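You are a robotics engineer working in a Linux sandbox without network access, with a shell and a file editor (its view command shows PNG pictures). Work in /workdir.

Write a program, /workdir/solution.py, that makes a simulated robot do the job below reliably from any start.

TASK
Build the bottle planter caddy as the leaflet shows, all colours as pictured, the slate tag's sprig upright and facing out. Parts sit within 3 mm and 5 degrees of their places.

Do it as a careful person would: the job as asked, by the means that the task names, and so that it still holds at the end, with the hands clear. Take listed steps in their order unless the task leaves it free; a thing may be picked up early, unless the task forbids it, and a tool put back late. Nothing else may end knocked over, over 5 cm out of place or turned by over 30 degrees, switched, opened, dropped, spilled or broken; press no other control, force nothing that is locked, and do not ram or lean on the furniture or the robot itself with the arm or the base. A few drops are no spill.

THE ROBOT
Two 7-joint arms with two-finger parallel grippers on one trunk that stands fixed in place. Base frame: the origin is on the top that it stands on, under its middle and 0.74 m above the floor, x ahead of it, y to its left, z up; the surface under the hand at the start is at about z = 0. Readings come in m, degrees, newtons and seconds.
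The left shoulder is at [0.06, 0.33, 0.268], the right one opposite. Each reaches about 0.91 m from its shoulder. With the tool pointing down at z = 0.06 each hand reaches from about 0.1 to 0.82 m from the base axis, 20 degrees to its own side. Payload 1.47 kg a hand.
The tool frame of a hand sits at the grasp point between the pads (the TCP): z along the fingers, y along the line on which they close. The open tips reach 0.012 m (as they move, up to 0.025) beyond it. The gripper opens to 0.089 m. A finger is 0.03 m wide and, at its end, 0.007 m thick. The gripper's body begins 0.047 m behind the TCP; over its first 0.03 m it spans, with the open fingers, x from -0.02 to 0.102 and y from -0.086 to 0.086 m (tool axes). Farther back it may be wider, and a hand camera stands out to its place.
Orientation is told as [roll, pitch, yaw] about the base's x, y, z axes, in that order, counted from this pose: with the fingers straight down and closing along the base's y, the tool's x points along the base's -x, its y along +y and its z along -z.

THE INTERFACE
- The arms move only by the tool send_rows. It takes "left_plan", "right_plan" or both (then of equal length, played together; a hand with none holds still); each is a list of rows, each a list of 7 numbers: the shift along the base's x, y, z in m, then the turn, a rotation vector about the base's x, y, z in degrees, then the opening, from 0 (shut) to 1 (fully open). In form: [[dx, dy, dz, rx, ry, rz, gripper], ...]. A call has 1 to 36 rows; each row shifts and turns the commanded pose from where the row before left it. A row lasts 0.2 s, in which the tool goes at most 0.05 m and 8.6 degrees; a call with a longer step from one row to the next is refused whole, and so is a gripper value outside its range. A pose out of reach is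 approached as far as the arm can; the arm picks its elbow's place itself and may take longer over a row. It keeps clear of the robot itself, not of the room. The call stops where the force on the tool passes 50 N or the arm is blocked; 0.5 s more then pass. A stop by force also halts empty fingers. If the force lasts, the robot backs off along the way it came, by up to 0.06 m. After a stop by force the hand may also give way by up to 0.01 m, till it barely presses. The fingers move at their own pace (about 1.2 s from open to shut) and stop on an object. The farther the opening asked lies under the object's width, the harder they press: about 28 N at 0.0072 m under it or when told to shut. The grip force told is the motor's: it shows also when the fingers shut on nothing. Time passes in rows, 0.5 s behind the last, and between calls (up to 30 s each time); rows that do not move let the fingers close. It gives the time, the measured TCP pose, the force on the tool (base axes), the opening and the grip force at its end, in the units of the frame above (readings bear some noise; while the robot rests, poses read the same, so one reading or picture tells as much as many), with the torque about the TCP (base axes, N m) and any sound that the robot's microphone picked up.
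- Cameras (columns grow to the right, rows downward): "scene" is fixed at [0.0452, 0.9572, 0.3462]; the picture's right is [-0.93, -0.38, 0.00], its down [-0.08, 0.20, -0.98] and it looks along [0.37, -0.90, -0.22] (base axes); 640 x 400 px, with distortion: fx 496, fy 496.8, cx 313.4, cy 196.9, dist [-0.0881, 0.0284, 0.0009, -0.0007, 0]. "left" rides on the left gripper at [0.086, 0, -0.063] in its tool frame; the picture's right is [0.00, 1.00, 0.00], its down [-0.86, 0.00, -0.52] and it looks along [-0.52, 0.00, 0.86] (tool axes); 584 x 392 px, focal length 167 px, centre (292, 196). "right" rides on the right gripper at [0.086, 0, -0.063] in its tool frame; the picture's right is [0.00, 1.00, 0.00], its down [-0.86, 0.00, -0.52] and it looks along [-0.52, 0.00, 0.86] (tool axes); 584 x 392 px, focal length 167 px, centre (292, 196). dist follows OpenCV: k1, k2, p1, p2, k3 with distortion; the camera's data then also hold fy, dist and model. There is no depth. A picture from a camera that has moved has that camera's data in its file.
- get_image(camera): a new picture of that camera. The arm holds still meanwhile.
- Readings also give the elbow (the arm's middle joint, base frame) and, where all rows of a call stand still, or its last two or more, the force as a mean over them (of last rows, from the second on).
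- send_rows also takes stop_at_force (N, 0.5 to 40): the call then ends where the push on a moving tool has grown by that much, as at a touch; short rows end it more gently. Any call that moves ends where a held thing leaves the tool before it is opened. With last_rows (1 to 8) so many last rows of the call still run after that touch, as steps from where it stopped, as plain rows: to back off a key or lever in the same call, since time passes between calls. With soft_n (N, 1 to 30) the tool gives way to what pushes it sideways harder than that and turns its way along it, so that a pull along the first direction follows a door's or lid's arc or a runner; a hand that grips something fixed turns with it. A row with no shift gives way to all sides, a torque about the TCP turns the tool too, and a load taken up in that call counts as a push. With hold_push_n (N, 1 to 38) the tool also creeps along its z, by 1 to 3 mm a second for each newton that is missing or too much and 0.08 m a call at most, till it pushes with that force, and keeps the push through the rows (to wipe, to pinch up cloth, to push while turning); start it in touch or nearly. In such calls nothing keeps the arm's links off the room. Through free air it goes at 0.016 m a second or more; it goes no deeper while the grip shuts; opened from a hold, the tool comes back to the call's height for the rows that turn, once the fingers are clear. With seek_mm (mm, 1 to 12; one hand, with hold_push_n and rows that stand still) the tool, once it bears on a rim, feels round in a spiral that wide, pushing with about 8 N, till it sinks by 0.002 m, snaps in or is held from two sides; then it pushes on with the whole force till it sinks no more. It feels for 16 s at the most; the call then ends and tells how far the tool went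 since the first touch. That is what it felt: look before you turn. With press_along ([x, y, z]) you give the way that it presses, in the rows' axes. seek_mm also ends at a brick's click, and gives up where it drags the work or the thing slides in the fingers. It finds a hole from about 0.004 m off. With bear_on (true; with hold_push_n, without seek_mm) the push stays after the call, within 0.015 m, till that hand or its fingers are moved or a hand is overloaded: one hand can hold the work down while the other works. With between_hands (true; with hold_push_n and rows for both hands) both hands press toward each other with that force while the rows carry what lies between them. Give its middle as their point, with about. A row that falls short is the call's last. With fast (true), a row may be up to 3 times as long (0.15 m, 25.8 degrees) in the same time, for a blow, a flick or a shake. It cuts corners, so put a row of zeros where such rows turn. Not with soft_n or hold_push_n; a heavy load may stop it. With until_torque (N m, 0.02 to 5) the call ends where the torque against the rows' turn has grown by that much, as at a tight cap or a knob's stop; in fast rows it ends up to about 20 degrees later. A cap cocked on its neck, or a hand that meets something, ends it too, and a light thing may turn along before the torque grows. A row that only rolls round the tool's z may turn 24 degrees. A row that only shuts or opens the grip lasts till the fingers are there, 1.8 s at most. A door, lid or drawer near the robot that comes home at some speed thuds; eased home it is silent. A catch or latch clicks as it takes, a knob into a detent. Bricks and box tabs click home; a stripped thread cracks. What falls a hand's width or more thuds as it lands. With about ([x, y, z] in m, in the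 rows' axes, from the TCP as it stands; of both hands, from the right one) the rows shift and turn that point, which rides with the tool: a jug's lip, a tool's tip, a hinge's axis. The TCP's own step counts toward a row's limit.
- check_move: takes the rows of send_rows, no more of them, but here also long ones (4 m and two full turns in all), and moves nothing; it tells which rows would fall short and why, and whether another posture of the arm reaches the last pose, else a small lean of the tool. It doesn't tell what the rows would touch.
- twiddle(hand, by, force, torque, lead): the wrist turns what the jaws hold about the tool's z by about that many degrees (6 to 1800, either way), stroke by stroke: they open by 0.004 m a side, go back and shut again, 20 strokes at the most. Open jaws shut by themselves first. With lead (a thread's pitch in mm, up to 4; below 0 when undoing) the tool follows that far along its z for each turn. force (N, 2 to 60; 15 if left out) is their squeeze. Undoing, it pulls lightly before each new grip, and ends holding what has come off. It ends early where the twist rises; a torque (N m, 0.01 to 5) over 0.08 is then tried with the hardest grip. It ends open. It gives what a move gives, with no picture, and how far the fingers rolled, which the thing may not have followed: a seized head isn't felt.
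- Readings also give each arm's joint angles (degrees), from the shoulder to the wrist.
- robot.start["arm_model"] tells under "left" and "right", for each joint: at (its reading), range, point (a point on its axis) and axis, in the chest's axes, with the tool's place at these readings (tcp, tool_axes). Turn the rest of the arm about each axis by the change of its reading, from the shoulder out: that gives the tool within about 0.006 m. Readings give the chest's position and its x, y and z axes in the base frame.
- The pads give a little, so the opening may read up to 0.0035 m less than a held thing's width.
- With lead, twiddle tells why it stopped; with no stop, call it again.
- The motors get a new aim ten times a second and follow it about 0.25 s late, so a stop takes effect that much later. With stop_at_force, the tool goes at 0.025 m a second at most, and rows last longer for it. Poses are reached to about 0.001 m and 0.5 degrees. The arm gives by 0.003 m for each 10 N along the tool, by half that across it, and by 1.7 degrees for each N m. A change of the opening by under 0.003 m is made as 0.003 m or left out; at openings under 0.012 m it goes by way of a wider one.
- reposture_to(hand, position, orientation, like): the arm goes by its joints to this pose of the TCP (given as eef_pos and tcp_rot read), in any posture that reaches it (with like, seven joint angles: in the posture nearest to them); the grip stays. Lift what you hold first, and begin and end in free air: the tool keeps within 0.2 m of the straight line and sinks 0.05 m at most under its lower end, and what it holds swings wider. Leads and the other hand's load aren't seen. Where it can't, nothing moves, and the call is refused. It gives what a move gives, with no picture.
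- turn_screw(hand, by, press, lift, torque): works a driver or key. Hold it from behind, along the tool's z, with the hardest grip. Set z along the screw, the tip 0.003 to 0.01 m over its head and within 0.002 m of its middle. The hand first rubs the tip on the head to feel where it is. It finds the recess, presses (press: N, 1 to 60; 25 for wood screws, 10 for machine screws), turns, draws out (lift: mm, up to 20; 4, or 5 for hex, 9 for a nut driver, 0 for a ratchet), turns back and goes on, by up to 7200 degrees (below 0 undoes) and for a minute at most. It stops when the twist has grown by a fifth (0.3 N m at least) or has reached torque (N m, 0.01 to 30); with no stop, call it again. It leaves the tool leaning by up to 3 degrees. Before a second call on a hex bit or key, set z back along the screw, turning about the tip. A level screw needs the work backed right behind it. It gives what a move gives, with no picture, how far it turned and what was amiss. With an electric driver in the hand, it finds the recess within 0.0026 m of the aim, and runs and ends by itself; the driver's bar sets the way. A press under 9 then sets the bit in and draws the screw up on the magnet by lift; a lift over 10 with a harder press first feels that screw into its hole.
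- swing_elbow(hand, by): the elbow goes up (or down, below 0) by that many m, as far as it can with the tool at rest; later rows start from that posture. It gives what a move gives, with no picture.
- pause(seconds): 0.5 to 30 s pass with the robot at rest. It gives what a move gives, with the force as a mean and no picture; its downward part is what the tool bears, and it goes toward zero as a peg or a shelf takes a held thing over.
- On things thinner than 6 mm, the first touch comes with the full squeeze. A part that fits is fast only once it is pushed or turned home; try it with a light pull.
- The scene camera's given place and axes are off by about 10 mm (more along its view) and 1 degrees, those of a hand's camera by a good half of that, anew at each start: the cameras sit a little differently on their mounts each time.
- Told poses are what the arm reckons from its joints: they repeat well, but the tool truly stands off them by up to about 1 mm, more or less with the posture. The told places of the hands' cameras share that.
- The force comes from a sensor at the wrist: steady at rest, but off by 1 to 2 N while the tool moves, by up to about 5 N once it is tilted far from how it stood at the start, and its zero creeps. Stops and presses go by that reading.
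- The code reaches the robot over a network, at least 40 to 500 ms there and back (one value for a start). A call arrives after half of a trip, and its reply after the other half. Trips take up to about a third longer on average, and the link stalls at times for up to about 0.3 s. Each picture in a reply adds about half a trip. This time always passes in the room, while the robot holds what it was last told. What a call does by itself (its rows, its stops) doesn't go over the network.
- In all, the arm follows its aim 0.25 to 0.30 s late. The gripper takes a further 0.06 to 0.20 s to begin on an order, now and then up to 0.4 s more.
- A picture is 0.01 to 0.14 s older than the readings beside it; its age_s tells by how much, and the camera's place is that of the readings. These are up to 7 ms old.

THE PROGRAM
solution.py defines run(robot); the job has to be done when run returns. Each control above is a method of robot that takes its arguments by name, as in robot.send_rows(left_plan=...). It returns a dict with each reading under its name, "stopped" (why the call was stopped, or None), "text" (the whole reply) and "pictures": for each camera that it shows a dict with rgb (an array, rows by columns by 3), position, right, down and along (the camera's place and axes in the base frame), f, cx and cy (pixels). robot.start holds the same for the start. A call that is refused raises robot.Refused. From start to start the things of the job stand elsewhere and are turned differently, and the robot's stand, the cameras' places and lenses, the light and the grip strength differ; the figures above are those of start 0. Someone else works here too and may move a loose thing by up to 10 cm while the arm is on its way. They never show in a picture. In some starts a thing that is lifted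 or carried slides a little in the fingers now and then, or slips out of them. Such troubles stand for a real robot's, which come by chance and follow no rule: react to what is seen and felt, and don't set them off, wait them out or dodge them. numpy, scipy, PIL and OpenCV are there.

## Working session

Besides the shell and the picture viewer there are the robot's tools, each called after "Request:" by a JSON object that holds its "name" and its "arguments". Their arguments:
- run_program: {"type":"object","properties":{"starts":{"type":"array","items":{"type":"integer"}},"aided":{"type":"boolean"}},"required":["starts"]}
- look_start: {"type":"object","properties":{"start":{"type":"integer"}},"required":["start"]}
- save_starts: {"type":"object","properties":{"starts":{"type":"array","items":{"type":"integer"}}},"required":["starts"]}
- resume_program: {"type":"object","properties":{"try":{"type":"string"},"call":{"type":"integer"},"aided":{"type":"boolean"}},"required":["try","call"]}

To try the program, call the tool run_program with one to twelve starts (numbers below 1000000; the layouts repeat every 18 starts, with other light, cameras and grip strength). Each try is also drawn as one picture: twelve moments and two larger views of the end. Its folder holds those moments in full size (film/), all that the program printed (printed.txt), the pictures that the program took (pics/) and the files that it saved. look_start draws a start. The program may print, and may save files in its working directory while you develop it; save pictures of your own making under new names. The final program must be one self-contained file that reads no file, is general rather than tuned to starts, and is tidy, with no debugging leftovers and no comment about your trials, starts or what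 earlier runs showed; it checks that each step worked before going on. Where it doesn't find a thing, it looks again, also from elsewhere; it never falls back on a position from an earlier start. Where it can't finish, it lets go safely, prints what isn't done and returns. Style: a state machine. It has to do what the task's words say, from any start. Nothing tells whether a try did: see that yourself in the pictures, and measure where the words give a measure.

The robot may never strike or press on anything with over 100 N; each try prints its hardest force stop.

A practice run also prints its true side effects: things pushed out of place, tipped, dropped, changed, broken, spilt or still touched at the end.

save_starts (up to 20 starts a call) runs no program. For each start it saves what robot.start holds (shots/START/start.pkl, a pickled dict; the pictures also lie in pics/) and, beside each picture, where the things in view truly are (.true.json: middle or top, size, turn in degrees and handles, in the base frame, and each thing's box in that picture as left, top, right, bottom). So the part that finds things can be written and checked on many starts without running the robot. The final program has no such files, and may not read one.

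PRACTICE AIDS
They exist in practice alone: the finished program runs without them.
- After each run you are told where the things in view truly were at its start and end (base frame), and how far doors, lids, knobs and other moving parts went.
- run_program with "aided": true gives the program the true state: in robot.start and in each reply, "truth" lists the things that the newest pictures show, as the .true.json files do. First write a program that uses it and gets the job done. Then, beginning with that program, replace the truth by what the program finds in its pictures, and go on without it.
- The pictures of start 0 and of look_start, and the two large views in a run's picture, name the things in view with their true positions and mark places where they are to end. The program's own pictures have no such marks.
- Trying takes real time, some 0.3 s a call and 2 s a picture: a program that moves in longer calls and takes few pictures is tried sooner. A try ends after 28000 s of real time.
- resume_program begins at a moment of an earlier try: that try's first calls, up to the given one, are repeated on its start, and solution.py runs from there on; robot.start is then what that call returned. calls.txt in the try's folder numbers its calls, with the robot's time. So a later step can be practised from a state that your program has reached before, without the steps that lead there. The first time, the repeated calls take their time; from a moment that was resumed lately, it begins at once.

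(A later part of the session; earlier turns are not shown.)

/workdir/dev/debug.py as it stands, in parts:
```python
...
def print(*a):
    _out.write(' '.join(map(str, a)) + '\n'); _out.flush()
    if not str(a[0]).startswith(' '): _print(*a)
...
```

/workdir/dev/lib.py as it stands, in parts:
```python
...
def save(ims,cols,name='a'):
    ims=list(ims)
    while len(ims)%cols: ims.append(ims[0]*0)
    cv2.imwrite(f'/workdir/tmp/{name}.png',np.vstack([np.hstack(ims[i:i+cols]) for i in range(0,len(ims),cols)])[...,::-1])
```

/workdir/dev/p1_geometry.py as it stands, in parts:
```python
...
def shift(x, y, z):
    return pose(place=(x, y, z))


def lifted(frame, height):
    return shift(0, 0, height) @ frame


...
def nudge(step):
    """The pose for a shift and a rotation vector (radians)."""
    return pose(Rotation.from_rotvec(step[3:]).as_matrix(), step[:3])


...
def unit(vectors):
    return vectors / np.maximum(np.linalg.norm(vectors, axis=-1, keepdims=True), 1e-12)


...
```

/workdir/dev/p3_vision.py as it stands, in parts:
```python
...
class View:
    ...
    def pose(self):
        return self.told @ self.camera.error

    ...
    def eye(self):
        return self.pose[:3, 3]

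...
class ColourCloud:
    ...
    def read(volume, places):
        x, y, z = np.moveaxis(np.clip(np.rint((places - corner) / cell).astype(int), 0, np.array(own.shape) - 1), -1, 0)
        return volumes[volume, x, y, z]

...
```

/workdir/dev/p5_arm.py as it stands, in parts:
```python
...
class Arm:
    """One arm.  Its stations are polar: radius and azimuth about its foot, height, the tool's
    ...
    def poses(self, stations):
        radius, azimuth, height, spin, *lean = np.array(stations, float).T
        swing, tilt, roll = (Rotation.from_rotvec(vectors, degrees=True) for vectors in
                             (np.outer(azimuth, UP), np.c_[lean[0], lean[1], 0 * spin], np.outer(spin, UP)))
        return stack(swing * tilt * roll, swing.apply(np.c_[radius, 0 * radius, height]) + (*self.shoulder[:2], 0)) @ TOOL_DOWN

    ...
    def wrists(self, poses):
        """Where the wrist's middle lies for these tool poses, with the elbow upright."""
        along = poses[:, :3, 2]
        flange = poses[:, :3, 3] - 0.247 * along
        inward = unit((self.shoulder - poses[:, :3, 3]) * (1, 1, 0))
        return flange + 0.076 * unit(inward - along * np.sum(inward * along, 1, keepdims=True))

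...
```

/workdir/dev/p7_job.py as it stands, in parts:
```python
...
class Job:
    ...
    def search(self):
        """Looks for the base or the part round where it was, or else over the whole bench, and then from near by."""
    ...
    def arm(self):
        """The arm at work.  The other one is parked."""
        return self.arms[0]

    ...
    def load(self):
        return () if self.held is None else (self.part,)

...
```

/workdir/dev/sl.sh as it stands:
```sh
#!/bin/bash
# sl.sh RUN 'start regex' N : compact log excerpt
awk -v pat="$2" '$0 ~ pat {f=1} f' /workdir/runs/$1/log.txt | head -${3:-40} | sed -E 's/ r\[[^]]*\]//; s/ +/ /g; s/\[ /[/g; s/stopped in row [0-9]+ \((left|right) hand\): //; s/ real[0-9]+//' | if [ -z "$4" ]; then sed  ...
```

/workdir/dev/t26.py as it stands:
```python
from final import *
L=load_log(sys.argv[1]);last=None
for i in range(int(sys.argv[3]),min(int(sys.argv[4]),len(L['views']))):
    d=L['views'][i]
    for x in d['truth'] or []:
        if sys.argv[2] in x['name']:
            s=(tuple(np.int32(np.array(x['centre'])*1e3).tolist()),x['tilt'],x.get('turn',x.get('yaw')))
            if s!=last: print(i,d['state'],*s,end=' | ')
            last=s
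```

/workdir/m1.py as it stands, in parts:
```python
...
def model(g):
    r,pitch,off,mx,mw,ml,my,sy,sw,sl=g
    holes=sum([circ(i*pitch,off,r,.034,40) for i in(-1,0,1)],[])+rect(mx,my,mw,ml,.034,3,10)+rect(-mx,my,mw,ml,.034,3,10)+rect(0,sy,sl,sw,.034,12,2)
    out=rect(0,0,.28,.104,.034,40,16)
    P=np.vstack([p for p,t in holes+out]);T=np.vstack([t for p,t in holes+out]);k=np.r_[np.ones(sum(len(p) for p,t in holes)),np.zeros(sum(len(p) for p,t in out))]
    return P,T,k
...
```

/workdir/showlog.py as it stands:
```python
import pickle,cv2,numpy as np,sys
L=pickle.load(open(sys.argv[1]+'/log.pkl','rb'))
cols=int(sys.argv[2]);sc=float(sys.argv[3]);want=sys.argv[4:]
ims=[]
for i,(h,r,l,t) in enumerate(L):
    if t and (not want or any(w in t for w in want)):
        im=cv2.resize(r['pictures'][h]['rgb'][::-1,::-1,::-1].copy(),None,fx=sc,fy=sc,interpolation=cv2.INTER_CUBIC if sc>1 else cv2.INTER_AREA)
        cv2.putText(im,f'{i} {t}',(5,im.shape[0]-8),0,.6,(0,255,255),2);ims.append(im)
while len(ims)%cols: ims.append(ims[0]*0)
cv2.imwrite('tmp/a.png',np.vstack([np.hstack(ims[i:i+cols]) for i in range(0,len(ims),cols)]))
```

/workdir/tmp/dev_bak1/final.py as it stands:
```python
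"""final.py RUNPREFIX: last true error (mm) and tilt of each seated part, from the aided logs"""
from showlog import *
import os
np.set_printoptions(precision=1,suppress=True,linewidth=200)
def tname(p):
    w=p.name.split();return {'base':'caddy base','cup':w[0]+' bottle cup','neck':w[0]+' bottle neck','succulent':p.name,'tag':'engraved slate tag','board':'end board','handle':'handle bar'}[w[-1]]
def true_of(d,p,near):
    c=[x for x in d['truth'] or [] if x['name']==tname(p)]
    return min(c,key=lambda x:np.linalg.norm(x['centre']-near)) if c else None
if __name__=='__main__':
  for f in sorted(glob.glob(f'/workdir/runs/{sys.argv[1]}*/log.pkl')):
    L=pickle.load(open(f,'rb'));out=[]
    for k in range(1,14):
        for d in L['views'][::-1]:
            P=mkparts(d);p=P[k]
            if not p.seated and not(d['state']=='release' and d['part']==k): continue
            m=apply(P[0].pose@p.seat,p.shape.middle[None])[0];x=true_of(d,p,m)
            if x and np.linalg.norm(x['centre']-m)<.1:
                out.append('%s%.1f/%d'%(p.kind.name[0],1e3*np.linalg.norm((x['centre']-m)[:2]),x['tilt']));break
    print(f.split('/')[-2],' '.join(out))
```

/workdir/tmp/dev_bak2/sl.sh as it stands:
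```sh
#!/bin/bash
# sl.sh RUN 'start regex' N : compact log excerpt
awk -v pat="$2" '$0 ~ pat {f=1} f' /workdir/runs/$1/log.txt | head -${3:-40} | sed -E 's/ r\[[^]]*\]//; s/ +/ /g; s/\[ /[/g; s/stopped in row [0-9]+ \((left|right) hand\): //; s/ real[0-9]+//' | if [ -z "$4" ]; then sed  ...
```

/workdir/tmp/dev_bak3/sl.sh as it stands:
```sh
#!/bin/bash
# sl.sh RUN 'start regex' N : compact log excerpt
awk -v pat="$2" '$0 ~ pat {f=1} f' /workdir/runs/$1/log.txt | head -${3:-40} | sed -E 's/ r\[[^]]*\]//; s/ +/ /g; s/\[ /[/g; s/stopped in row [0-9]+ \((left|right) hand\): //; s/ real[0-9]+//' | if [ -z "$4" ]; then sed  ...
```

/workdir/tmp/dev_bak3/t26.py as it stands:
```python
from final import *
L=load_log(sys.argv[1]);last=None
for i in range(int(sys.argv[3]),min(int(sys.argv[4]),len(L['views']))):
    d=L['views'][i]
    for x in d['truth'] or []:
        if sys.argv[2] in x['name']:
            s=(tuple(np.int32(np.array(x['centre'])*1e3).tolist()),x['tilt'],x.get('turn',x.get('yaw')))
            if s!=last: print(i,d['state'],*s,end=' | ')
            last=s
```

Request:
{"name": "run_program", "arguments": {"starts": [41,42,43,44,45], "aided": true}}

```text
start 41: the program ran to its end; ended at 986 s after 943 calls; force stops 0; side effects: none; picture: runs/024_start41/film.png
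truly, at the start (base frame, m): caddy base middle [0.317, 0.118, 0.017], turned -94.0 degrees; green bottle cup middle [0.179, 0.28, 0.035], turned 157.0 degrees; green bottle neck middle [0.41, 0.492, 0.04], turned -62.0 degrees; green succulent middle [0.197, 0.037, 0.031], turned 97.0 degrees; amber bottle cup middle [0.198, 0.186, 0.035], turned 105.0 degrees; amber bottle neck middle [0.233, 0.446, 0.04], turned 115.0 degrees; purple succulent middle [0.24, -0.096, 0.031], turned -154.0 degrees; blue bottle cup middle [0.317, 0.528, 0.035], turned 0.0 degrees; blue bottle neck middle [0.527, 0.406, 0.04], turned -90.0 degrees; yellow succulent middle [0.435, -0.086, 0.031], turned 136.0 degrees; end board middle [0.365, -0.2, 0.115], turned 0.0 degrees; end board middle [0.435, -0.2, 0.115], turned 0.0 degrees; handle bar middle [0.457, 0.156, 0.019], turned -104.0 degrees; engraved slate tag middle [0.295, -0.2, 0.037], turned -90.0 degrees; green lantern pane middle [0.392, -0.308, 0.071], turned -90.0 degrees; blue lantern pane middle [0.342, -0.308, 0.071], turned -90.0 degrees
truly, at the end (base frame, m): caddy base middle [0.317, 0.118, 0.017], turned -94.0 degrees; green bottle cup middle [0.33, 0.186, 0.049], turned 153.0 degrees; green bottle neck middle [0.41, 0.492, 0.04], turned -62.0 degrees; green succulent middle [0.197, 0.037, 0.031], turned 97.0 degrees; amber bottle cup middle [0.324, 0.117, 0.049], turned 10.0 degrees; amber bottle neck middle [0.233, 0.446, 0.04], turned 115.0 degrees; purple succulent middle [0.24, -0.096, 0.031], turned -154.0 degrees; blue bottle cup middle [0.179, 0.279, 0.035], turned -97.0 degrees; blue bottle neck middle [0.527, 0.406, 0.04], turned -90.0 degrees; yellow succulent middle [0.435, -0.086, 0.031],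 turned 136.0 degrees; end board middle [0.365, -0.2, 0.115], turned 0.0 degrees; end board middle [0.435, -0.2, 0.115], turned 0.0 degrees; handle bar middle [0.457, 0.156, 0.019], turned -104.0 degrees; engraved slate tag middle [0.295, -0.2, 0.037], turned -90.0 degrees; grooved post middle [0.393, -0.72, 0.075], turned -90.0 degrees
truly, parts that move: door lever turns from 0 (shut) to 40 (open) degrees: -0 at the start, -0 to -0 on the way, -0 at the end
amber cup: it is not where it was
amber cup: it has left the fingers
amber cup: no clear way
blue cup: it has left the fingers
blue cup: the left hand did not arrive (out of reach)
blue cup: no way to set it down as it is held
blue cup: no way to set it down as it is held
blue cup: no way to set it down as it is held
blue cup: the left hand did not arrive (out of reach)
blue cup: no grip serves to fetch it and set it down
blue cup: the left hand did not arrive (out of reach)
blue cup: the left hand did not arrive (out of reach)
blue cup: the left hand did not arrive (out of reach)
blue cup: the left hand did not arrive (out of reach)
blue cup: the left hand did not arrive (out of reach)
blue cup: the left hand did not arrive (out of reach)
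blue cup: the left hand did not arrive (out of reach)
blue cup: the left hand did not arrive (out of reach)
blue cup: the left hand did not arrive (out of reach)
blue cup: the left hand did not arrive (out of reach)
Not done: blue cup, green neck, amber neck, blue neck, green succulent, purple succulent, yellow succulent, slate tag, left end board, right end board, handle.
sim 986.1 MB 602 cpu 177 real 782 views 118

start 42: the program ran to its end; ended at 879 s after 524 calls; force stops 0; side effects: none; picture: runs/024_start42/film.png
truly, at the start (base frame, m): caddy base middle [0.221, 0.543, 0.017], turned -12.0 degrees; green bottle cup middle [0.315, 0.702, 0.035], turned 94.0 degrees; green bottle neck middle [0.358, 0.91, 0.04], turned -139.0 degrees; green succulent middle [0.11, 0.166, 0.031], turned -91.0 degrees; amber bottle cup middle [0.465, 0.729, 0.035], turned -97.0 degrees; amber bottle neck middle [0.154, 0.836, 0.04], turned 179.0 degrees; purple succulent middle [0.243, 0.379, 0.031], turned -136.0 degrees; blue bottle cup middle [0.116, 0.681, 0.035], turned 29.0 degrees; blue bottle neck middle [0.454, 0.9, 0.04], turned -131.0 degrees; yellow succulent middle [0.342, 0.328, 0.031], turned -70.0 degrees; end board middle [0.365, 0.2, 0.115], turned 0.0 degrees; end board middle [0.435, 0.2, 0.115], turned 0.0 degrees; handle bar middle [0.428, 0.515, 0.019], turned -81.0 degrees; engraved slate tag middle [0.295, 0.2, 0.037], turned -90.0 degrees; green lantern pane middle [0.392, 0.092, 0.071], turned -90.0 degrees; blue lantern pane middle [0.342, 0.092, 0.071], turned -90.0 degrees
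truly, at the end (base frame, m): caddy base middle [0.23, 0.585, 0.017], turned 3.0 degrees; green bottle cup middle [0.161, 0.589, 0.049], turned -19.0 degrees; green bottle neck middle [0.358, 0.91, 0.04], turned -139.0 degrees; green succulent middle [0.11, 0.166, 0.031], turned -91.0 degrees; amber bottle cup middle [0.231, 0.593, 0.049], turned -34.0 degrees; amber bottle neck middle [0.154, 0.836, 0.04], turned 179.0 degrees; purple succulent middle [0.243, 0.379, 0.031], turned -136.0 degrees; blue bottle cup middle [0.3, 0.596, 0.049], turned -19.0 degrees; blue bottle neck middle [0.454, 0.9, 0.04], turned -131.0 degrees; yellow succulent middle [0.342, 0.328, 0.031], turned -70.0 degrees; end board middle [0.365, 0.2, 0.115], turned 0.0 degrees; end board middle [0.435, 0.2, 0.115], turned 0.0 degrees; handle bar middle [0.429, 0.513, 0.019], turned -80.0 degrees; engraved slate tag middle [0.295, 0.2, 0.037], turned -90.0 degrees; bottle neck rack middle [0.281, 0.793, 0.017], turned -92.0 degrees
green cup: it has left the fingers
Not done: green neck, amber neck, blue neck, green succulent, purple succulent, yellow succulent, slate tag, left end board, right end board, handle.
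sim 878.9 MB 607 cpu 139 real 634 views 109

start 43: the program ran to its end; ended at 1000 s after 728 calls; force stops 0; side effects: cd foot amber broken; picture: runs/024_start43/film.png
truly, at the start (base frame, m): caddy base middle [0.31, 0.21, 0.017], turned -90.0 degrees; green bottle cup middle [0.172, 0.197, 0.035], turned 32.0 degrees; green bottle neck middle [0.25, 0.632, 0.04], turned 147.0 degrees; green succulent middle [0.442, 0.001, 0.031], turned -60.0 degrees; amber bottle cup middle [0.366, 0.405, 0.035], turned -75.0 degrees; amber bottle neck middle [0.527, 0.509, 0.04], turned -159.0 degrees; purple succulent middle [0.537, -0.119, 0.031], turned -153.0 degrees; blue bottle cup middle [0.265, 0.443, 0.035], turned -160.0 degrees; blue bottle neck middle [0.181, 0.384, 0.04], turned -4.0 degrees; yellow succulent middle [0.343, 0.005, 0.031], turned 41.0 degrees; end board middle [0.365, -0.1, 0.115], turned 0.0 degrees; end board middle [0.435, -0.1, 0.115], turned 0.0 degrees; handle bar middle [0.445, 0.2, 0.019], turned -87.0 degrees; engraved slate tag middle [0.295, -0.1, 0.037], turned -90.0 degrees; green lantern pane middle [0.392, -0.208, 0.071], turned -90.0 degrees; blue lantern pane middle [0.342, -0.208, 0.071], turned -90.0 degrees
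truly, at the end (base frame, m): caddy base middle [0.31, 0.21, 0.017], turned -90.0 degrees; green bottle cup middle [0.318, 0.279, 0.049], turned 72.0 degrees; green bottle neck middle [0.25, 0.632, 0.04], turned 147.0 degrees; green succulent middle [0.442, 0.001, 0.031], turned -60.0 degrees; amber bottle cup middle [-8.992, 6.666, -60.74], turned 13.0 degrees; amber bottle neck middle [0.527, 0.509, 0.04], turned -159.0 degrees; purple succulent middle [0.537, -0.119, 0.031], turned -153.0 degrees; blue bottle cup middle [0.265, 0.443, 0.035], turned -160.0 degrees; yellow succulent middle [0.343, 0.005, 0.031], turned 41.0 degrees; end board middle [0.365, -0.1, 0.115], turned 0.0 degrees; end board middle [0.435, -0.1, 0.115], turned 0.0 degrees; handle bar middle [0.445, 0.2, 0.019], turned -87.0 degrees; engraved slate tag middle [0.295, -0.1, 0.037], turned -90.0 degrees
truly, parts that move: door lever turns from 0 (shut) to 40 (open) degrees: -0 at the start, -0 to -0 on the way, -0 at the end
amber cup: it has left the fingers
amber cup: the amber cup is not to be found
amber cup: the amber cup is not to be found
amber cup: the amber cup is not to be found
Not done: amber cup, blue cup, green neck, amber neck, blue neck, green succulent, purple succulent, yellow succulent, slate tag, left end board, right end board, handle.
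sim 1000.2 MB 758 cpu 161 real 668 views 164

start 44: the simulator could not run this start; take another

start 45: the program ran to its end; ended at 862 s after 594 calls; force stops 0; side effects: none; picture: runs/024_start45/film.png
truly, at the start (base frame, m): caddy base middle [0.31, 0.11, 0.017], turned -90.0 degrees; green bottle cup middle [0.408, 0.327, 0.035], turned -87.0 degrees; green bottle neck middle [0.288, 0.489, 0.04], turned -178.0 degrees; green succulent middle [0.414, -0.074, 0.031], turned -141.0 degrees; amber bottle cup middle [0.428, 0.524, 0.035], turned 48.0 degrees; amber bottle neck middle [0.198, 0.372, 0.04], turned 165.0 degrees; purple succulent middle [0.204, 0.019, 0.031], turned -89.0 degrees; blue bottle cup middle [0.176, 0.134, 0.035], turned 97.0 degrees; blue bottle neck middle [0.193, 0.239, 0.04], turned -174.0 degrees; yellow succulent middle [0.155, -0.095, 0.031], turned 134.0 degrees; end board middle [0.365, -0.2, 0.115], turned 0.0 degrees; end board middle [0.435, -0.2, 0.115], turned 0.0 degrees; handle bar middle [0.424, 0.132, 0.019], turned 82.0 degrees; engraved slate tag middle [0.295, -0.2, 0.037], turned -90.0 degrees; red lantern pane middle [0.442, -0.308, 0.071], turned -90.0 degrees; end board rack middle [0.365, -0.2, 0.015], turned -90.0 degrees
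truly, at the end (base frame, m): caddy base middle [0.31, 0.11, 0.017], turned -90.0 degrees; green bottle cup middle [0.317, 0.18, 0.049], turned -117.0 degrees; green succulent middle [0.414, -0.074, 0.031], turned -141.0 degrees; amber bottle cup middle [0.318, 0.109, 0.049], turned -9.0 degrees; amber bottle neck middle [0.198, 0.372, 0.04], turned 165.0 degrees; purple succulent middle [0.204, 0.019, 0.031], turned -89.0 degrees; blue bottle cup middle [0.318, 0.04, 0.049], turned 103.0 degrees; blue bottle neck middle [0.193, 0.239, 0.04], turned -174.0 degrees; yellow succulent middle [0.155, -0.095, 0.031], turned 134.0 degrees; end board middle [0.365, -0.2, 0.115], turned 0.0 degrees; end board middle [0.435, -0.2, 0.115], turned 0.0 degrees; handle bar middle [0.412, 0.127, 0.016], turned 87.0 degrees; engraved slate tag middle [0.295, -0.2, 0.037], turned -90.0 degrees; grooved post middle [0.392, -0.72, 0.075], turned -90.0 degrees
truly, parts that move: door lever turns from 0 (shut) to 40 (open) degrees: -0 at the start, -0 to -0 on the way, -0 at the end
amber cup: it has left the fingers
blue cup: it has left the fingers
blue cup: it is not where it seemed to be
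Not done: green neck, amber neck, blue neck, green succulent, purple succulent, yellow succulent, slate tag, left end board, right end board, handle.
sim 861.9 MB 604 cpu 146 real 624 views 114
```

```bash
cd /workdir/dev; awk '/DROP blue cup/{f=1} f' ../runs/024_start41/log.txt | grep -E '^ \[|DROP|FLIP|relocate|^[a-z]|option|!!|fall' | sed -E 's/ real[0-9]+//; s/\.0,/,/g; s/ +/ /g; s/left hand out of reach, approached as far as the arm can: //; s/check left hand would fall//; s/; another posture of the arm reaches the last pose//' | grep -vE 'choose|recover|\[grip|\[approach' | cut -c1-130 | awk '{k=$0; gsub(/[0-9.#]+/,"",k); if(k!=last) print; last=k}' | head -70
```

```text
 DROP blue cup [0.316, 0.528, 0.138]
blue cup: it has left the fingers
 [search] blue cup t702
 relocate blue cup 0.32 [(0.46, [331, 594, 26], 90, False), (0.37, [331, 594, 26], 90, True)]
 [inspect] blue cup t723
 relocate blue cup 0.32 [(0.41, [332, 594, 27], 90, False), (0.34, [331, 594, 27], 90, True)]
 FLIPPED blue cup
 [plan] blue cup t755
 option left 7.7 open 0.061 [[357, 42, 36, 216, 15, -39.0], [392, -48, 74, 154, 22, 45.0]]
 [carry] blue cup t798
 !! ['row 22 (row 22: joint 5, 6 at its end (1 is at the shoulder); short by 0.014 m and 4.0 degrees)']
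blue cup: the left hand did not arrive (out of reach)
 [carry] blue cup t818
 #594 (row 6: joint 5, 6 at its end (1 is at the shoulder); short by 0.049 m and 14.0 degrees)
 #602 (row 9: the arm would meet the robot's body; short by 0.02 m and 0.0 degrees)
 #603 (row 4: joint 5, 6 at its end (1 is at the shoulder); short by 0.008 m and 2.0 degrees)
blue cup: no way to set it down as it is held
 [carry] blue cup t828
 #646 (row 4: joint 5, 6 at its end (1 is at the shoulder); short by 0.036 m and 10.0 degrees)
 #648 (row 4: joint 5, 6, 7 at its end (1 is at the shoulder); short by 0.094 m and 22.0 degrees)
 #649 (row 6: joint 5, 6 at its end (1 is at the shoulder); short by 0.111 m and 29.0 degrees)
 #655 (row 4: joint 5, 6, 7 at its end (1 is at the shoulder); short by 0.094 m and 22.0 degrees)
 #656 (row 6: joint 5, 6 at its end (1 is at the shoulder); short by 0.111 m and 29.0 degrees)
 #662 (row 4: joint 5, 6, 7 at its end (1 is at the shoulder); short by 0.094 m and 22.0 degrees)
 #663 (row 6: joint 5, 6 at its end (1 is at the shoulder); short by 0.111 m and 29.0 degrees)
 #676 (row 4: joint 5, 6, 7 at its end (1 is at the shoulder); short by 0.094 m and 22.0 degrees)
 #677 (row 6: joint 5, 6 at its end (1 is at the shoulder); short by 0.111 m and 29.0 degrees)
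 #683 (row 4: joint 5, 6, 7 at its end (1 is at the shoulder); short by 0.094 m and 22.0 degrees)
 #684 (row 6: joint 5, 6 at its end (1 is at the shoulder); short by 0.111 m and 29.0 degrees)
 #690 (row 4: joint 5, 6, 7 at its end (1 is at the shoulder); short by 0.094 m and 22.0 degrees)
 #691 (row 6: joint 5, 6 at its end (1 is at the shoulder); short by 0.111 m and 29.0 degrees)
 #697 (row 4: joint 5, 6, 7 at its end (1 is at the shoulder); short by 0.094 m and 22.0 degrees)
 #698 (row 6: joint 5, 6 at its end (1 is at the shoulder); short by 0.111 m and 29.0 degrees)
blue cup: no way to set it down as it is held
 [carry] blue cup t838
 #703 (row 2: joint 1, 6, 7 at its end (1 is at the shoulder); short by 0.006 m and 9.0 degrees)
 #705 (row 2: joint 1, 6 at its end (1 is at the shoulder); short by 0.009 m and 19.0 degrees)
 #708 (row 3: joint 1 at its end (1 is at the shoulder); short by 0.007 m and 16.0 degrees)
 #709 (row 2: joint 1, 6, 7 at its end (1 is at the shoulder); short by 0.006 m and 9.0 degrees)
 #710 (row 2: joint 6, 7 at its end (1 is at the shoulder); short by 0.004 m and 12.0 degrees)
 #713 (row 3: joint 1 at its end (1 is at the shoulder); short by 0.003 m and 8.0 degrees)
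 #716 (row 2: joint 6, 7 at its end (1 is at the shoulder); short by 0.004 m and 12.0 degrees)
 #722 (row 3: joint 1 at its end (1 is at the shoulder); short by 0.004 m and 12.0 degrees)
 #723 (row 2: joint 1, 6 at its end (1 is at the shoulder); short by 0.003 m and 6.0 degrees)
 #734 (row 4: joint 7 at its end (1 is at the shoulder); short by 0.004 m and 20.0 degrees)
 #737 (row 2: joint 6, 7 at its end (1 is at the shoulder); short by 0.002 m and 13.0 degrees)
 #741 (row 4: joint 7 at its end (1 is at the shoulder); short by 0.004 m and 20.0 degrees)
 #744 (row 2: joint 6, 7 at its end (1 is at the shoulder); short by 0.002 m and 13.0 degrees)
 #755 (row 4: joint 7 at its end (1 is at the shoulder); short by 0.004 m and 20.0 degrees)
 #758 (row 2: joint 6, 7 at its end (1 is at the shoulder); short by 0.002 m and 13.0 degrees)
blue cup: no way to set it down as it is held
 [carry] blue cup t848
 #760 (row 3: joint 6, 7 at its end (1 is at the shoulder); short by 0.021 m and 7.0 degrees)
 [seat] blue cup t877
 [release] blue cup t892
 [inspect] blue cup t896
 #808 (row 2: joint 6, 7 at its end (1 is at the shoulder); short by 0.011 m and 12.0 degrees)
 !! ['row 9 (row 9: joint 6, 7 at its end (1 is at the shoulder); short by 0.006 m and 6.0 degrees)']
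blue cup: the left hand did not arrive (out of reach)
 [plan] blue cup t902
 #813 (row 2: the arm would meet the robot's body; short by 0.004 m and 20.0 degrees)
blue cup: no grip serves to fetch it and set it down
 [search] blue cup t922
 #838 (row 1: the arm would meet the robot's body; short by 0.071 m and 0.0 degrees)
 #841 (row 4: joint 6, 7 at its end (1 is at the shoulder); short by 0.035 m and 16.0 degrees)
 !! ["row 2 (row 2: the arm would meet the robot's body; short by 0.01 m and 0.0 degrees)"]
blue cup: the left hand did not arrive (out of reach)
 [search] blue cup t926
 #846 (row 1: the arm would meet the robot's body; short by 0.082 m and 0.0 degrees)
 #849 (row 3: joint 6, 7 at its end (1 is at the shoulder); short by 0.034 m and 16.0 degrees)
```

```bash
cd /workdir/dev; W=200 ./sl.sh 024_start41 'FLIPPED blue cup' 260 j | grep -E 't[0-9]+ l|repost|^ \[|^[a-z]' | sed -E 's/ F\[[^]]*\]//; s/\.0,/,/g; s/ w[0-9.]+//; s/ g[0-9]+//' | head -64 | cut -c1-130
```

```text
 [choose] blue cup t755
 [plan] blue cup t755
 [approach] blue cup t755
 #557 t770 l n18 d[31.4 -13.6 0. ] -> p[323.1 570. 129.6] j[-91 -36 45 172 -61 -13 100] 
 #558 reposture_to l -> p[323.6 570.1 130. ] j[-91 -36 45 172 -61 -13 100] 
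 #559 reposture_to l -> p[323.6 570.1 129.9] j[-89 -35 44 173 -55 -12 95] 
 #560 reposture_to l -> p[323.8 570.3 130.1] j[-89 -35 44 173 -55 -12 95] 
 #561 reposture_to l -> p[323.8 570.3 130.1] j[-89 -35 44 173 -55 -12 95] 
 #562 reposture_to l -> p[323.8 570.3 130.1] j[-89 -35 44 173 -55 -12 95] 
 #563 reposture_to l -> p[323.8 570.3 130.1] j[-89 -35 44 173 -55 -12 95] 
 #564 reposture_to l -> p[323.8 570.3 130.1] j[-89 -35 44 173 -55 -12 95] 
 #565 reposture_to l -> p[323.8 570.3 130.1] j[-89 -35 44 173 -55 -12 95] 
 #566 t780 l n1 d[0.3 0.3 -2.4] -> p[323.9 571.1 128.2] j[-112 -50 61 166 -79 -30 124] 
 #567 reposture_to l -> p[324.4 571.2 128.5] j[-98 -38 50 170 -70 -16 110] 
 #568 reposture_to l -> p[324.6 571.2 128.7] j[-95 -37 48 171 -65 -14 105] 
 #569 reposture_to l -> p[324.8 571.3 128.8] j[-92 -35 46 172 -58 -13 98] 
 #570 reposture_to l -> p[324.9 571.5 129. ] j[-90 -35 46 173 -53 -12 94] 
 [grip] blue cup t784
 #572 t786 l n3 d[-6.5 0.3 -10. ] -> p[317.8 571.8 118.7] j[-115 -53 65 169 -73 -34 120] 
 #573 t791 l n21 d[5.6 -1.3 -83. ] F5 -> p[323.9 569.5 36. ] j[-129 -88 96 167 -47 -64 132] 
 #574 t792 l n1 d[-0.3 0.6 -0.2] F5 -> p[323.6 571.2 36.3] j[-129 -88 96 167 -47 -64 132] 
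 #575 t793 l n1 d[-0.1 -0.5 -0.4] F5 -> p[323. 570.5 35.1] j[-129 -88 96 166 -48 -63 132] 
 #576 t794 l n1 d[0. 0. 0.] -> p[323.3 570.5 35.4] j[-129 -88 96 166 -48 -64 132] 
 #578 t798 l n11 d[0. 0. 102.] -> p[323. 570.6 137.9] j[-130 -84 68 163 -78 -65 137] 
 [carry] blue cup t798
 #582 t799 l n2 d[0. 0. 42.2] -> p[323.5 570.4 180.5] j[-132 -84 59 158 -88 -69 140] 
 #583 reposture_to l -> p[324. 570.4 180.9] j[-122 -68 56 158 -95 -52 140] 
 #584 reposture_to l -> p[324. 570.5 181.5] j[-112 -55 52 157 -103 -38 145] 
 #585 reposture_to l -> p[324.4 570.4 181.2] j[-111 -53 52 157 -105 -36 146] 
 #586 reposture_to l -> p[324.1 570.7 181.3] j[-109 -52 51 156 -106 -34 147] 
 #587 reposture_to l -> p[324.2 570.5 181.2] j[-109 -51 51 156 -107 -34 148] 
 #588 reposture_to l -> p[324.1 570.7 181.2] j[-108 -51 50 156 -108 -33 148] 
 #589 reposture_to l -> p[324.2 570.6 181.2] j[-108 -51 50 156 -108 -33 148] 
 #590 reposture_to l -> p[324.3 570.3 181.1] j[-107 -50 50 156 -109 -32 149] 
 #591 t812 l n25 d[-2.4 -533.7 -1. ] -> p[378.1 108.4 180.8] j[-117 -51 143 72 -174 -94 156] 
 #592 t817 l n21 d[-55.1 462.2 -0.7] -> p[322.8 570. 179.3] j[-104 -47 48 155 -113 -28 152] 
blue cup: the left hand did not arrive (out of reach)
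 [recover] blue cup t817
 #593 t818 l n4 d[0. 0. 35.] -> p[322. 570.9 215.1] j[-108 -51 47 150 -118 -37 157] 
 [carry] blue cup t818
blue cup: no way to set it down as it is held
 [recover] blue cup t818
 #645 t828 l n4 d[0. 0. 35.] -> p[323.3 570.6 249.7] j[-111 -54 45 145 -122 -44 160] 
 [carry] blue cup t828
blue cup: no way to set it down as it is held
 [recover] blue cup t828
 #702 t838 l n4 d[0. 0. 35.] -> p[323.2 570.1 285.5] j[-116 -58 43 140 -122 -53 160] 
 [carry] blue cup t838
blue cup: no way to set it down as it is held
 [recover] blue cup t838
 #759 t848 l n4 d[0. 0. 35.] -> p[322.9 570.5 319.7] j[-118 -57 40 135 -125 -57 162] 
 [carry] blue cup t848
 #769 t851 l n5 d[0. 0. -149.7] -> p[322.9 571. 170.9] j[-107 -49 50 158 -105 -30 145] 
 #770 reposture_to l -> p[322.9 570.6 171.4] j[-107 -49 50 158 -105 -30 145] 
 #771 reposture_to l -> p[322.8 570.7 171.2] j[-106 -48 50 158 -105 -29 145] 
 #772 reposture_to l -> p[322.9 570.7 171.4] j[-106 -48 50 158 -105 -29 145] 
 #773 reposture_to l -> p[323. 570.5 171.3] j[-105 -48 50 158 -106 -29 146] 
 #774 reposture_to l -> p[322.9 570.7 171.4] j[-106 -48 50 158 -106 -29 146] 
 #775 reposture_to l -> p[322.9 570.7 171.3] j[-106 -48 50 158 -106 -29 146] 
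 #776 reposture_to l -> p[322.9 570.7 171.3] j[-106 -48 50 158 -106 -29 146] 
 #777 reposture_to l -> p[322.9 570.7 171.3] j[-106 -48 50 158 -106 -29 146] 
 #778 t862 l n17 d[-134.6 -289.8 -1.3] -> p[188.6 281.3 170.3] j[-113 -44 101 138 -152 -89 145] 
 #779 reposture_to l -> p[188.8 281.2 170.4] j[-113 -46 100 138 -151 -90 143] 
 #780 reposture_to l -> p[188.9 281.3 170.8] j[-112 -48 98 139 -150 -91 140] 
```

```bash
cd /workdir/dev; cat > t34.py <<'E'
from final import *
import re
class R: pass
def fk(model,j):
    T=np.eye(4)
    for at,pt,ax,q in zip(model['at'],model['point'],model['axis'],j):
        T=T@shift(*pt)@nudge(np.r_[0,0,0,np.radians(q-at)*np.array(ax)])@shift(*-np.array(pt))
    return lifted(T@pose(np.array(model['tool_axes']).T,model['tcp']),.268)
def bends(arm,poses,off):
    offset=arm.wrists(poses)-arm.shoulder;s=np.linalg.norm(offset,axis=1)
    pitch=np.arccos(np.clip((s**2+.351**2-.298**2)/(2*s*.351),-1,1))-np.arcsin(offset[:,2]/s)+np.radians(off)
    al=poses[:,:3,2]
    return np.degrees(np.arctan2(-np.sum(al*unit(offset*(1,1,0)),1)*np.sin(pitch)-al[:,2]*np.cos(pitch),np.sum(al*unit(offset*(1,1,0)),1)*np.cos(pitch)-al[:,2]*np.sin(pitch)))
rows=[]
for f in sorted(glob.glob('/workdir/runs/02[1-4]*/log.txt')+glob.glob('/workdir/runs/01[89]*/log.txt')):
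    try: L=pickle.load(open(f[:-3]+'pkl','rb'))
    except: continue
    r=R();r.start=L['start'];arms={'l':Arm(r,'left'),'r':Arm(r,'right')}
    for l in open(f):
        m=re.search(r't\d+ ([lr]) n.*-> p\[([^]]*)\].* j\[([^]]*)\]',l)
        if m:
            a=arms[m.group(1)];j=np.array(m.group(3).split(),float);T=fk(L['start']['arm_model'][a.name],j)
            rows.append((*j,bends(a,T[None],12.75)[0],np.linalg.norm(a.wrists(T[None])[0]-a.shoulder),np.linalg.norm(T[:3,3]*1e3-np.array(m.group(2).split(),float))))
A=np.array(rows);np.save('/workdir/tmp/j.npy',A);print(len(A),'fk err',np.percentile(A[:,9],[50,95]))
ok=(abs(A[:,2])<10)&(abs(A[:,4])<10);print('j6-bend',np.percentile(A[ok,5]-A[ok,7],[5,50,95]))
for lo,hi in zip([-90,-30,-15,0,8,15,22,30,45],[-30,-15,0,8,15,22,30,45,180]):
    k=(A[:,7]>=lo)&(A[:,7]<hi)
    if k.any(): print(lo,hi,k.sum(),'|j3|',np.percentile(abs(A[k,2]),[50,90,100]),'|j5|',np.percentile(abs(A[k,4]),[50,90,100]),'j6',np.percentile(A[k,5],[0,50]))
print(L['start']['arm_model']['left']['range'])
E
python3 t34.py
```

```text
13867 fk err [ 7.6 15. ]
j6-bend [-0.   0.1  0.4]
-90 -30 6 |j3| [96. 96. 96.] |j5| [ 48. 113. 113.] j6 [-64.  -63.5]
-30 -15 14 |j3| [  9.   56.6 124. ] |j5| [113.5 121.  121. ] j6 [-34.  13.]
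-15 0 38 |j3| [20.  46.2 68. ] |j5| [ 84.  95. 108.] j6 [-65.  24.]
0 8 18 |j3| [ 8.  48.6 59. ] |j5| [ 73.5  93.1 113. ] j6 [-69.   29.5]
8 15 31 |j3| [16. 27. 52.] |j5| [ 59.  76. 118.] j6 [-37.  27.]
15 22 81 |j3| [12. 19. 25.] |j5| [42. 69. 72.] j6 [17. 25.]
22 30 226 |j3| [11.  19.5 70. ] |j5| [  7.  48. 122.] j6 [-44.  30.]
30 45 2025 |j3| [ 9. 17. 69.] |j5| [  4.  22. 125.] j6 [-57.  40.]
45 180 11428 |j3| [  9.  22. 143.] |j5| [  5.  17. 175.] j6 [-94.  70.]
[[-175.0, 175.0], [-116.0, 118.0], [-175.0, 175.0], [-3.0, 181.0], [-175.0, 175.0], [-95.0, 178.0], [-175.0, 175.0]]
```

```bash
cd /workdir/dev; cat >> t34.py <<'E'
print('options with low bend')
for f in sorted(glob.glob('/workdir/runs/02[0-4]*/log.txt')+glob.glob('/workdir/runs/01[6-9]*/log.txt')):
    ls=open(f).read().split('\n')
    for i,l in enumerate(ls):
        m=re.search(r'option (\w+) ([\d.]+) open \S+ (\[\[.*\]\])',l)
        if m:
            a=arms[m.group(1)[0]];S=np.array(eval(m.group(3)))*[1e-3,1,1e-3,1,1,1];b=bends(a,a.poses(S),12.75);bh=bends(a,lifted(a.poses(S),.1),12.75)
            if min(b.min(),bh.min())<15:
                nxt=[];
                for x in ls[i+1:]:
                    if '[plan]' in x: break
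                    q=re.search(r' j\[([^]]*)\]',x)
                    if q: nxt.append(np.array(q.group(1).split(),float))
                nxt=np.array(nxt).reshape(-1,7);k=b.argmin()
                if len(nxt): print(f.split('/')[-2],ls[i-1 if '[plan]' in ls[i-1] else max(j for j in range(i) if '[plan]' in ls[j])].split('] ')[1][:14],'pp'[k],k,S[k]*[1e3,1,1e3,1,1,1],'bend',b[k].round(),bh[k].round(),'min j6',nxt[:,5].min(),'max j3',abs(nxt[:,2]).max(),'j5',abs(nxt[:,4]).max())
E
python3 t34.py | sed -n '/options with/,$p' | sed -E 's/ +/ /g; s/\. / /g' | cut -c1-140
```

```text
options with low bend
019_start14 amber neck t42 p 1 [400 -50 108 140 -26 -30.] bend -1.0 23.0 min j6 26.0 max j3 20.0 j5 80.0
020_start23 slate tag t118 p 1 [293 -45 67 41 13 -15.] bend 13.0 43.0 min j6 17.0 max j3 6.0 j5 48.0
021_start18 amber neck t47 p 0 [443 57 119 205 14 -41.] bend -24.0 1.0 min j6 10.0 max j3 33.0 j5 120.0
021_start21 amber neck t11 p 1 [422 58 107 54 40 -29.] bend 8.0 28.0 min j6 44.0 max j3 134.0 j5 79.0
021_start21 yellow succule p 1 [352 29 58 221 26 -30.] bend -14.0 16.0 min j6 24.0 max j3 25.0 j5 95.0
022_start24 green succulen p 1 [646 64 56 306 -40 -29.] bend 9.0 20.0 min j6 42.0 max j3 22.0 j5 74.0
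022_start24 yellow succule p 0 [319 -8 60 348 -6 -29.] bend -20.0 19.0 min j6 7.0 max j3 37.0 j5 121.0
022_start24 slate tag t129 p 0 [258 -30 64 31 10 -17.] bend 13.0 48.0 min j6 19.0 max j3 26.0 j5 53.0
022_start34 green neck t55 p 0 [421 47 38 209 7 -34.] bend -31.0 -6.0 min j6 -26.0 max j3 124.0 j5 10.0
022_start34 green neck t59 p 0 [423 47 39 209 3 -25.] bend -13.0 10.0 min j6 0.0 max j3 28.0 j5 103.0
023_start24 green succulen p 1 [559 45 56 225 36 -35.] bend -12.0 3.0 min j6 38.0 max j3 27.0 j5 91.0
023_start24 slate tag t128 p 0 [258 -30 66 30 10 -17.] bend 14.0 49.0 min j6 21.0 max j3 30.0 j5 57.0
023_start24 right end boar p 0 [640 52 29 217 24 -32.] bend -3.0 8.0 min j6 12.0 max j3 52.0 j5 72.0
023_start31 blue cup t582 p 0 [261 11 33 241 17 -10.] bend 12.0 45.0 min j6 15.0 max j3 47.0 j5 39.0
023_start31 blue cup t687 p 0 [555 24 35 69 33 -24.] bend 6.0 20.0 min j6 33.0 max j3 24.0 j5 73.0
023_start31 amber neck t10 p 0 [343 2 40 163 -16 -19.] bend -2.0 25.0 min j6 13.0 max j3 45.0 j5 80.0
024_start41 blue cup t755 p 0 [357 42 36 216 15 -39.] bend -48.0 -12.0 min j6 -94.0 max j3 143.0 j5 174.0
024_start42 green cup t630 p 1 [441 55 35 215 26 -37.] bend -31.0 -10.0 min j6 21.0 max j3 32.0 j5 113.0
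024_start45 amber cup t508 p 1 [410 26 35 244 40 -20.] bend 11.0 30.0 min j6 41.0 max j3 34.0 j5 72.0
```

```bash
cd /workdir/dev; grep -h DROP ../runs/024_start4*/log.txt; W=150 ./sl.sh 024_start43 '\\[grip\\] amber cup' 22 | grep -v check;  python3 t26.py 024_start43 'amber bottle cup' 0 490 | cut -c1-600; python3 drops.py 02 | awk '{print}' | cut -c1-90 | grep -E 'cup|neck|succ'
```

```text
 DROP amber cup [0.14, 0.211, 0.163]
 DROP blue cup [0.316, 0.528, 0.138]
 DROP green cup [0.221, 0.646, 0.164]
 DROP amber cup [0.318, 0.212, 0.184]
 DROP amber cup [0.393, 0.196, 0.184]
 DROP blue cup [0.318, 0.038, 0.164]
 [grip] amber cup t360
 #256 t362 l n3 d[0. 0.8 -10. ] g70 -> p[366.7 405.8 102.2] w69.9 F[-0.1 -0.5 0.3] 
 #257 t365 l n10 d[-0.2 -0.4 -39.2] g70 F5 -> p[367. 404.8 63. ] w69.9 F[0.1 -0.4 0.4] 
 #258 t366 l n1 d[-0.3 0.4 0. ] g70 F5 -> p[366.4 405.4 64.1] w69.9 F[-0.1 -0.5 0.4] 
 #259 t368 l n1 d[0. 0. 0.] g42 -> p[366.6 405.2 63.4] w53.6 F[0.3 -0.4 0.7] 
 #260 view 52
 #261 t371 l n10 d[0.3 -0.6 99.9] g42 -> p[366.5 405. 163.6] w53.6 F[0.1 -0.5 -1.1] 
 [carry] amber cup t371
 #265 t372 l n1 d[-0. 0. 20.] g42 -> p[367.1 404.2 183.4] w53.6 F[0. -0.4 -0.7] 
 #266 t375 l n7 d[-48.6 -193.3 0.2] g65 -> p[318.4 211.4 183.3] w65.1 F[0. 0. 0.1] 
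 #267 t376 l n3 d[0. 0. 0.] g65 -> p[318.4 211.7 184. ] w65.1 F[0. -0.3 0.2] 
 #268 t377 l n1 d[0. 0. 0.] g42 -> p[318.4 211.7 183.9] w42.0 F[-0.1 -0.3 0.1] 
 !! ['heard: crash']
 DROP amber cup [0.318, 0.212, 0.184]
amber cup: it has left the fingers
 [recover] amber cup t377
 #269 t379 l n1 d[0. 0. 0.] g63 -> p[318.4 211.7 183.9] w63.2 F[0.1 -0.4 0.2] 
 #270 t380 l n2 d[0. 0. 10.] g63 -> p[318.2 212. 193.7] w63.2 F[-0.1 -0.5 0.1] 
 [choose] amber cup t380
0 survey (366, 405, 35) 0 -75.0 | 53 search (-8992, 6666, -60740) 90 13.0 | 
0 18 59 green neck z 72 tilt 1 away 0 ONBASE
1 18 66 amber neck z 40 tilt 112 away 219 
2 18 73 blue neck z 21 tilt 73 away 32 
3 18 80 green succulent z 29 tilt 141 away 37 
4 18 114 purple succulent z 98 tilt 38 away 6 ONBASE
5 18 120 yellow succulent z 24 tilt 81 away 52 
9 19 39 green cup z 27 tilt 90 away 200 
10 19 54 blue cup z 35 tilt 0 away 6 
11 19 65 green neck z 54 tilt 0 away 1 ONBASE
12 19 72 amber neck z 72 tilt 4 away 2 ONBASE
13 19 79 blue neck z 40 tilt 0 away 1 
14 19 92 purple succulent z 24 tilt 81 away 42 
15 19 99 yellow succulent z 31 tilt 0 away 20 
20 22 75 green succulent z 111 tilt 4 away 10 ONBASE
21 22 82 purple succulent z 24 tilt 81 away 223 
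22 22 89 yellow succulent z 24 tilt 81 away 106 
27 23 55 blue cup z 35 tilt 0 away 109 
28 23 62 green neck z 40 tilt 0 away 2 
29 23 69 amber neck z 40 tilt 0 away 33 
30 23 80 blue neck z 54 tilt 0 away 2 ONBASE
31 23 87 green succulent z -716 tilt 81 away 674 
32 23 94 purple succulent z 65 tilt 0 away 49 ONBASE
33 23 128 yellow succulent z 109 tilt 39 away 6 ONBASE
36 25 47 amber cup z 49 tilt 0 away 1 ONBASE
37 25 54 blue cup z 57 tilt 43 away 13 ONBASE
38 25 61 green neck z 74 tilt 0 away 91 
39 25 68 amber neck z 22 tilt 74 away 56 
40 25 75 blue neck z 40 tilt 0 away 109 
41 25 82 green succulent z 23 tilt 82 away 199 
42 25 89 purple succulent z 24 tilt 81 away 2 
43 25 96 yellow succulent z 24 tilt 81 away 261 
46 27 38 green cup z 35 tilt 0 away 55 
47 27 53 blue cup z 27 tilt 90 away 92 
48 27 60 green neck z 21 tilt 73 away 32 
49 27 67 amber neck z 72 tilt 3 away 2 ONBASE
50 27 74 blue neck z 21 tilt 75 away 132 
51 27 81 green succulent z 47 tilt 52 away 77 ONBASE
52 27 88 purple succulent z 29 tilt 141 away 159 
53 27 95 yellow succulent z 24 tilt 81 away 42 
56 18 73 amber neck z 102 tilt 72 away 47 ONBASE
59 19 65 green neck z 40 tilt 0 away 24 
60 19 84 amber neck z 21 tilt 73 away 132 
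61 19 98 amber neck z 71 tilt 1 away 51 ONBASE
62 19 124 green succulent z 111 tilt 7 away 46 ONBASE
63 19 137 green succulent z 111 tilt 7 away 48 ONBASE
64 19 150 green succulent z 111 tilt 7 away 48 ONBASE
65 19 163 green succulent z 111 tilt 7 away 47 ONBASE
66 19 176 green succulent z 111 tilt 7 away 48 ONBASE
67 19 189 green succulent z 111 tilt 7 away 48 ONBASE
68 19 202 green succulent z 111 tilt 7 away 47 ONBASE
69 19 215 green succulent z 111 tilt 7 away 49 ONBASE
70 19 228 green succulent z 111 tilt 7 away 48 ONBASE
71 19 241 green succulent z 111 tilt 7 away 48 ONBASE
72 19 254 green succulent z 111 tilt 7 away 48 ONBASE
73 19 267 green succulent z 111 tilt 7 away 48 ONBASE
74 19 280 green succulent z 111 tilt 7 away 48 ONBASE
75 19 293 green succulent z 111 tilt 7 away 48 ONBASE
76 19 306 green succulent z 111 tilt 7 away 48 ONBASE
77 19 319 green succulent z 111 tilt 7 away 49 ONBASE
78 19 332 green succulent z 111 tilt 7 away 49 ONBASE
79 19 345 green succulent z 111 tilt 7 away 48 ONBASE
80 19 358 green succulent z 111 tilt 7 away 48 ONBASE
81 19 371 green succulent z 111 tilt 7 away 48 ONBASE
82 19 384 green succulent z 111 tilt 7 away 48 ONBASE
83 19 397 green succulent z 111 tilt 7 away 48 ONBASE
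84 19 410 green succulent z 111 tilt 7 away 48 ONBASE
85 19 423 green succulent z 111 tilt 7 away 48 ONBASE
86 19 436 green succulent z 111 tilt 7 away 48 ONBASE
87 19 449 green succulent z 111 tilt 7 away 48 ONBASE
88 19 462 green succulent z 111 tilt 7 away 48 ONBASE
89 19 475 green succulent z 111 tilt 7 away 48 ONBASE
90 19 488 green succulent z 111 tilt 7 away 48 ONBASE
91 19 501 green succulent z 111 tilt 7 away 48 ONBASE
92 19 514 green succulent z 111 tilt 7 away 47 ONBASE
93 19 527 green succulent z 111 tilt 7 away 48 ONBASE
94 19 540 green succulent z 111 tilt 7 away 48 ONBASE
95 19 553 green succulent z 111 tilt 7 away 48 ONBASE
96 19 566 green succulent z 111 tilt 7 away 48 ONBASE
97 19 579 green succulent z 111 tilt 7 away 48 ONBASE
98 20 59 blue cup z 59 tilt 20 away 51 ONBASE
99 20 72 blue cup z 59 tilt 20 away 223 ONBASE
100 21 59 blue cup z 27 tilt 90 away 71 
101 21 95 amber neck z 21 tilt 73 away 88 
102 21 107 amber neck z 21 tilt 73 away 26 
103 21 119 amber neck z 21 tilt 73 away 25 
104 21 174 yellow succulent z 24 tilt 81 away 113 
105 21 216 yellow succulent z 24 tilt 81 away 79 
106 23 85 amber neck z 74 tilt 0 away 98 ONBASE
107 23 105 blue neck z 21 tilt 75 away 217 
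108 23 117 blue neck z 21 tilt 75 away 49 
109 22 49 amber cup z -60748 tilt 104 away 11194 
110 24 83 green succulent z 24 tilt 81 away 101 
111 24 125 purple succulent z 24 tilt 81 away 82 
112 24 156 yellow succulent z 31 tilt 0 away 103 
120 25 53 amber cup z 27 tilt 90 away 29 
121 25 65 amber cup z 27 tilt 90 away 25 
122 25 77 amber cup z 27 tilt 90 away 24 
123 25 89 amber cup z 27 tilt 90 away 24 
124 25 101 amber cup z 27 tilt 90 away 24 
125 25 113 amber cup z 27 tilt 90 away 25 
126 31 53 amber cup z 35 tilt 0 away 56 
127 31 73 blue cup z 27 tilt 90 away 59 
128 31 87 blue cup z 27 tilt 90 away 13 
129 31 112 blue cup z 35 tilt 0 away 58 
130 31 131 green neck z 21 tilt 73 away 78 
131 31 156 amber neck z 21 tilt 75 away 83 
132 31 186 amber neck z 22 tilt 74 away 44 
134 34 67 green neck z 21 tilt 73 away 57 
135 34 88 amber neck z 40 tilt 0 away 122 
139 20 71 amber neck z 40 tilt 0 away 56 
140 20 91 blue neck z 40 tilt 0 away 38 
141 20 111 green succulent z 24 tilt 81 away 260 
142 20 120 green succulent z 24 tilt 81 away 29 
143 24 46 green cup z 35 tilt 0 away 65 
144 24 96 green succulent z 24 tilt 81 away 64 
145 24 138 purple succulent z 24 tilt 81 away 76 
151 25 83 green succulent z 24 tilt 81 away 28 
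152 25 96 green succulent z 24 tilt 81 away 49 
153 25 109 green succulent z 24 tilt 81 away 49 
154 25 156 yellow succulent z 31 tilt 0 away 27 
158 31 53 amber cup z 35 tilt 0 away 48 
159 31 73 blue cup z 27 tilt 90 away 20 
160 31 98 blue cup z 27 tilt 90 away 79 
161 31 137 amber neck z 21 tilt 73 away 56 
162 31 163 green succulent z 24 tilt 81 away 66 
163 40 42 green cup z 35 tilt 0 away 75 
164 40 62 amber cup z 27 tilt 90 away 64 
165 41 54 amber cup z 35 tilt 0 away 109 
166 41 68 amber cup z 27 tilt 90 away 116 
167 41 101 blue cup z 27 tilt 90 away 97 
168 42 47 green cup z 27 tilt 90 away 204 
169 43 53 amber cup z -60740 tilt 90 away 11296 
170 45 53 amber cup z 27 tilt 90 away 147 
171 45 90 blue cup z 49 tilt 0 away 50 ONBASE
172 45 102 blue cup z 49 tilt 0 away 340 ONBASE
```

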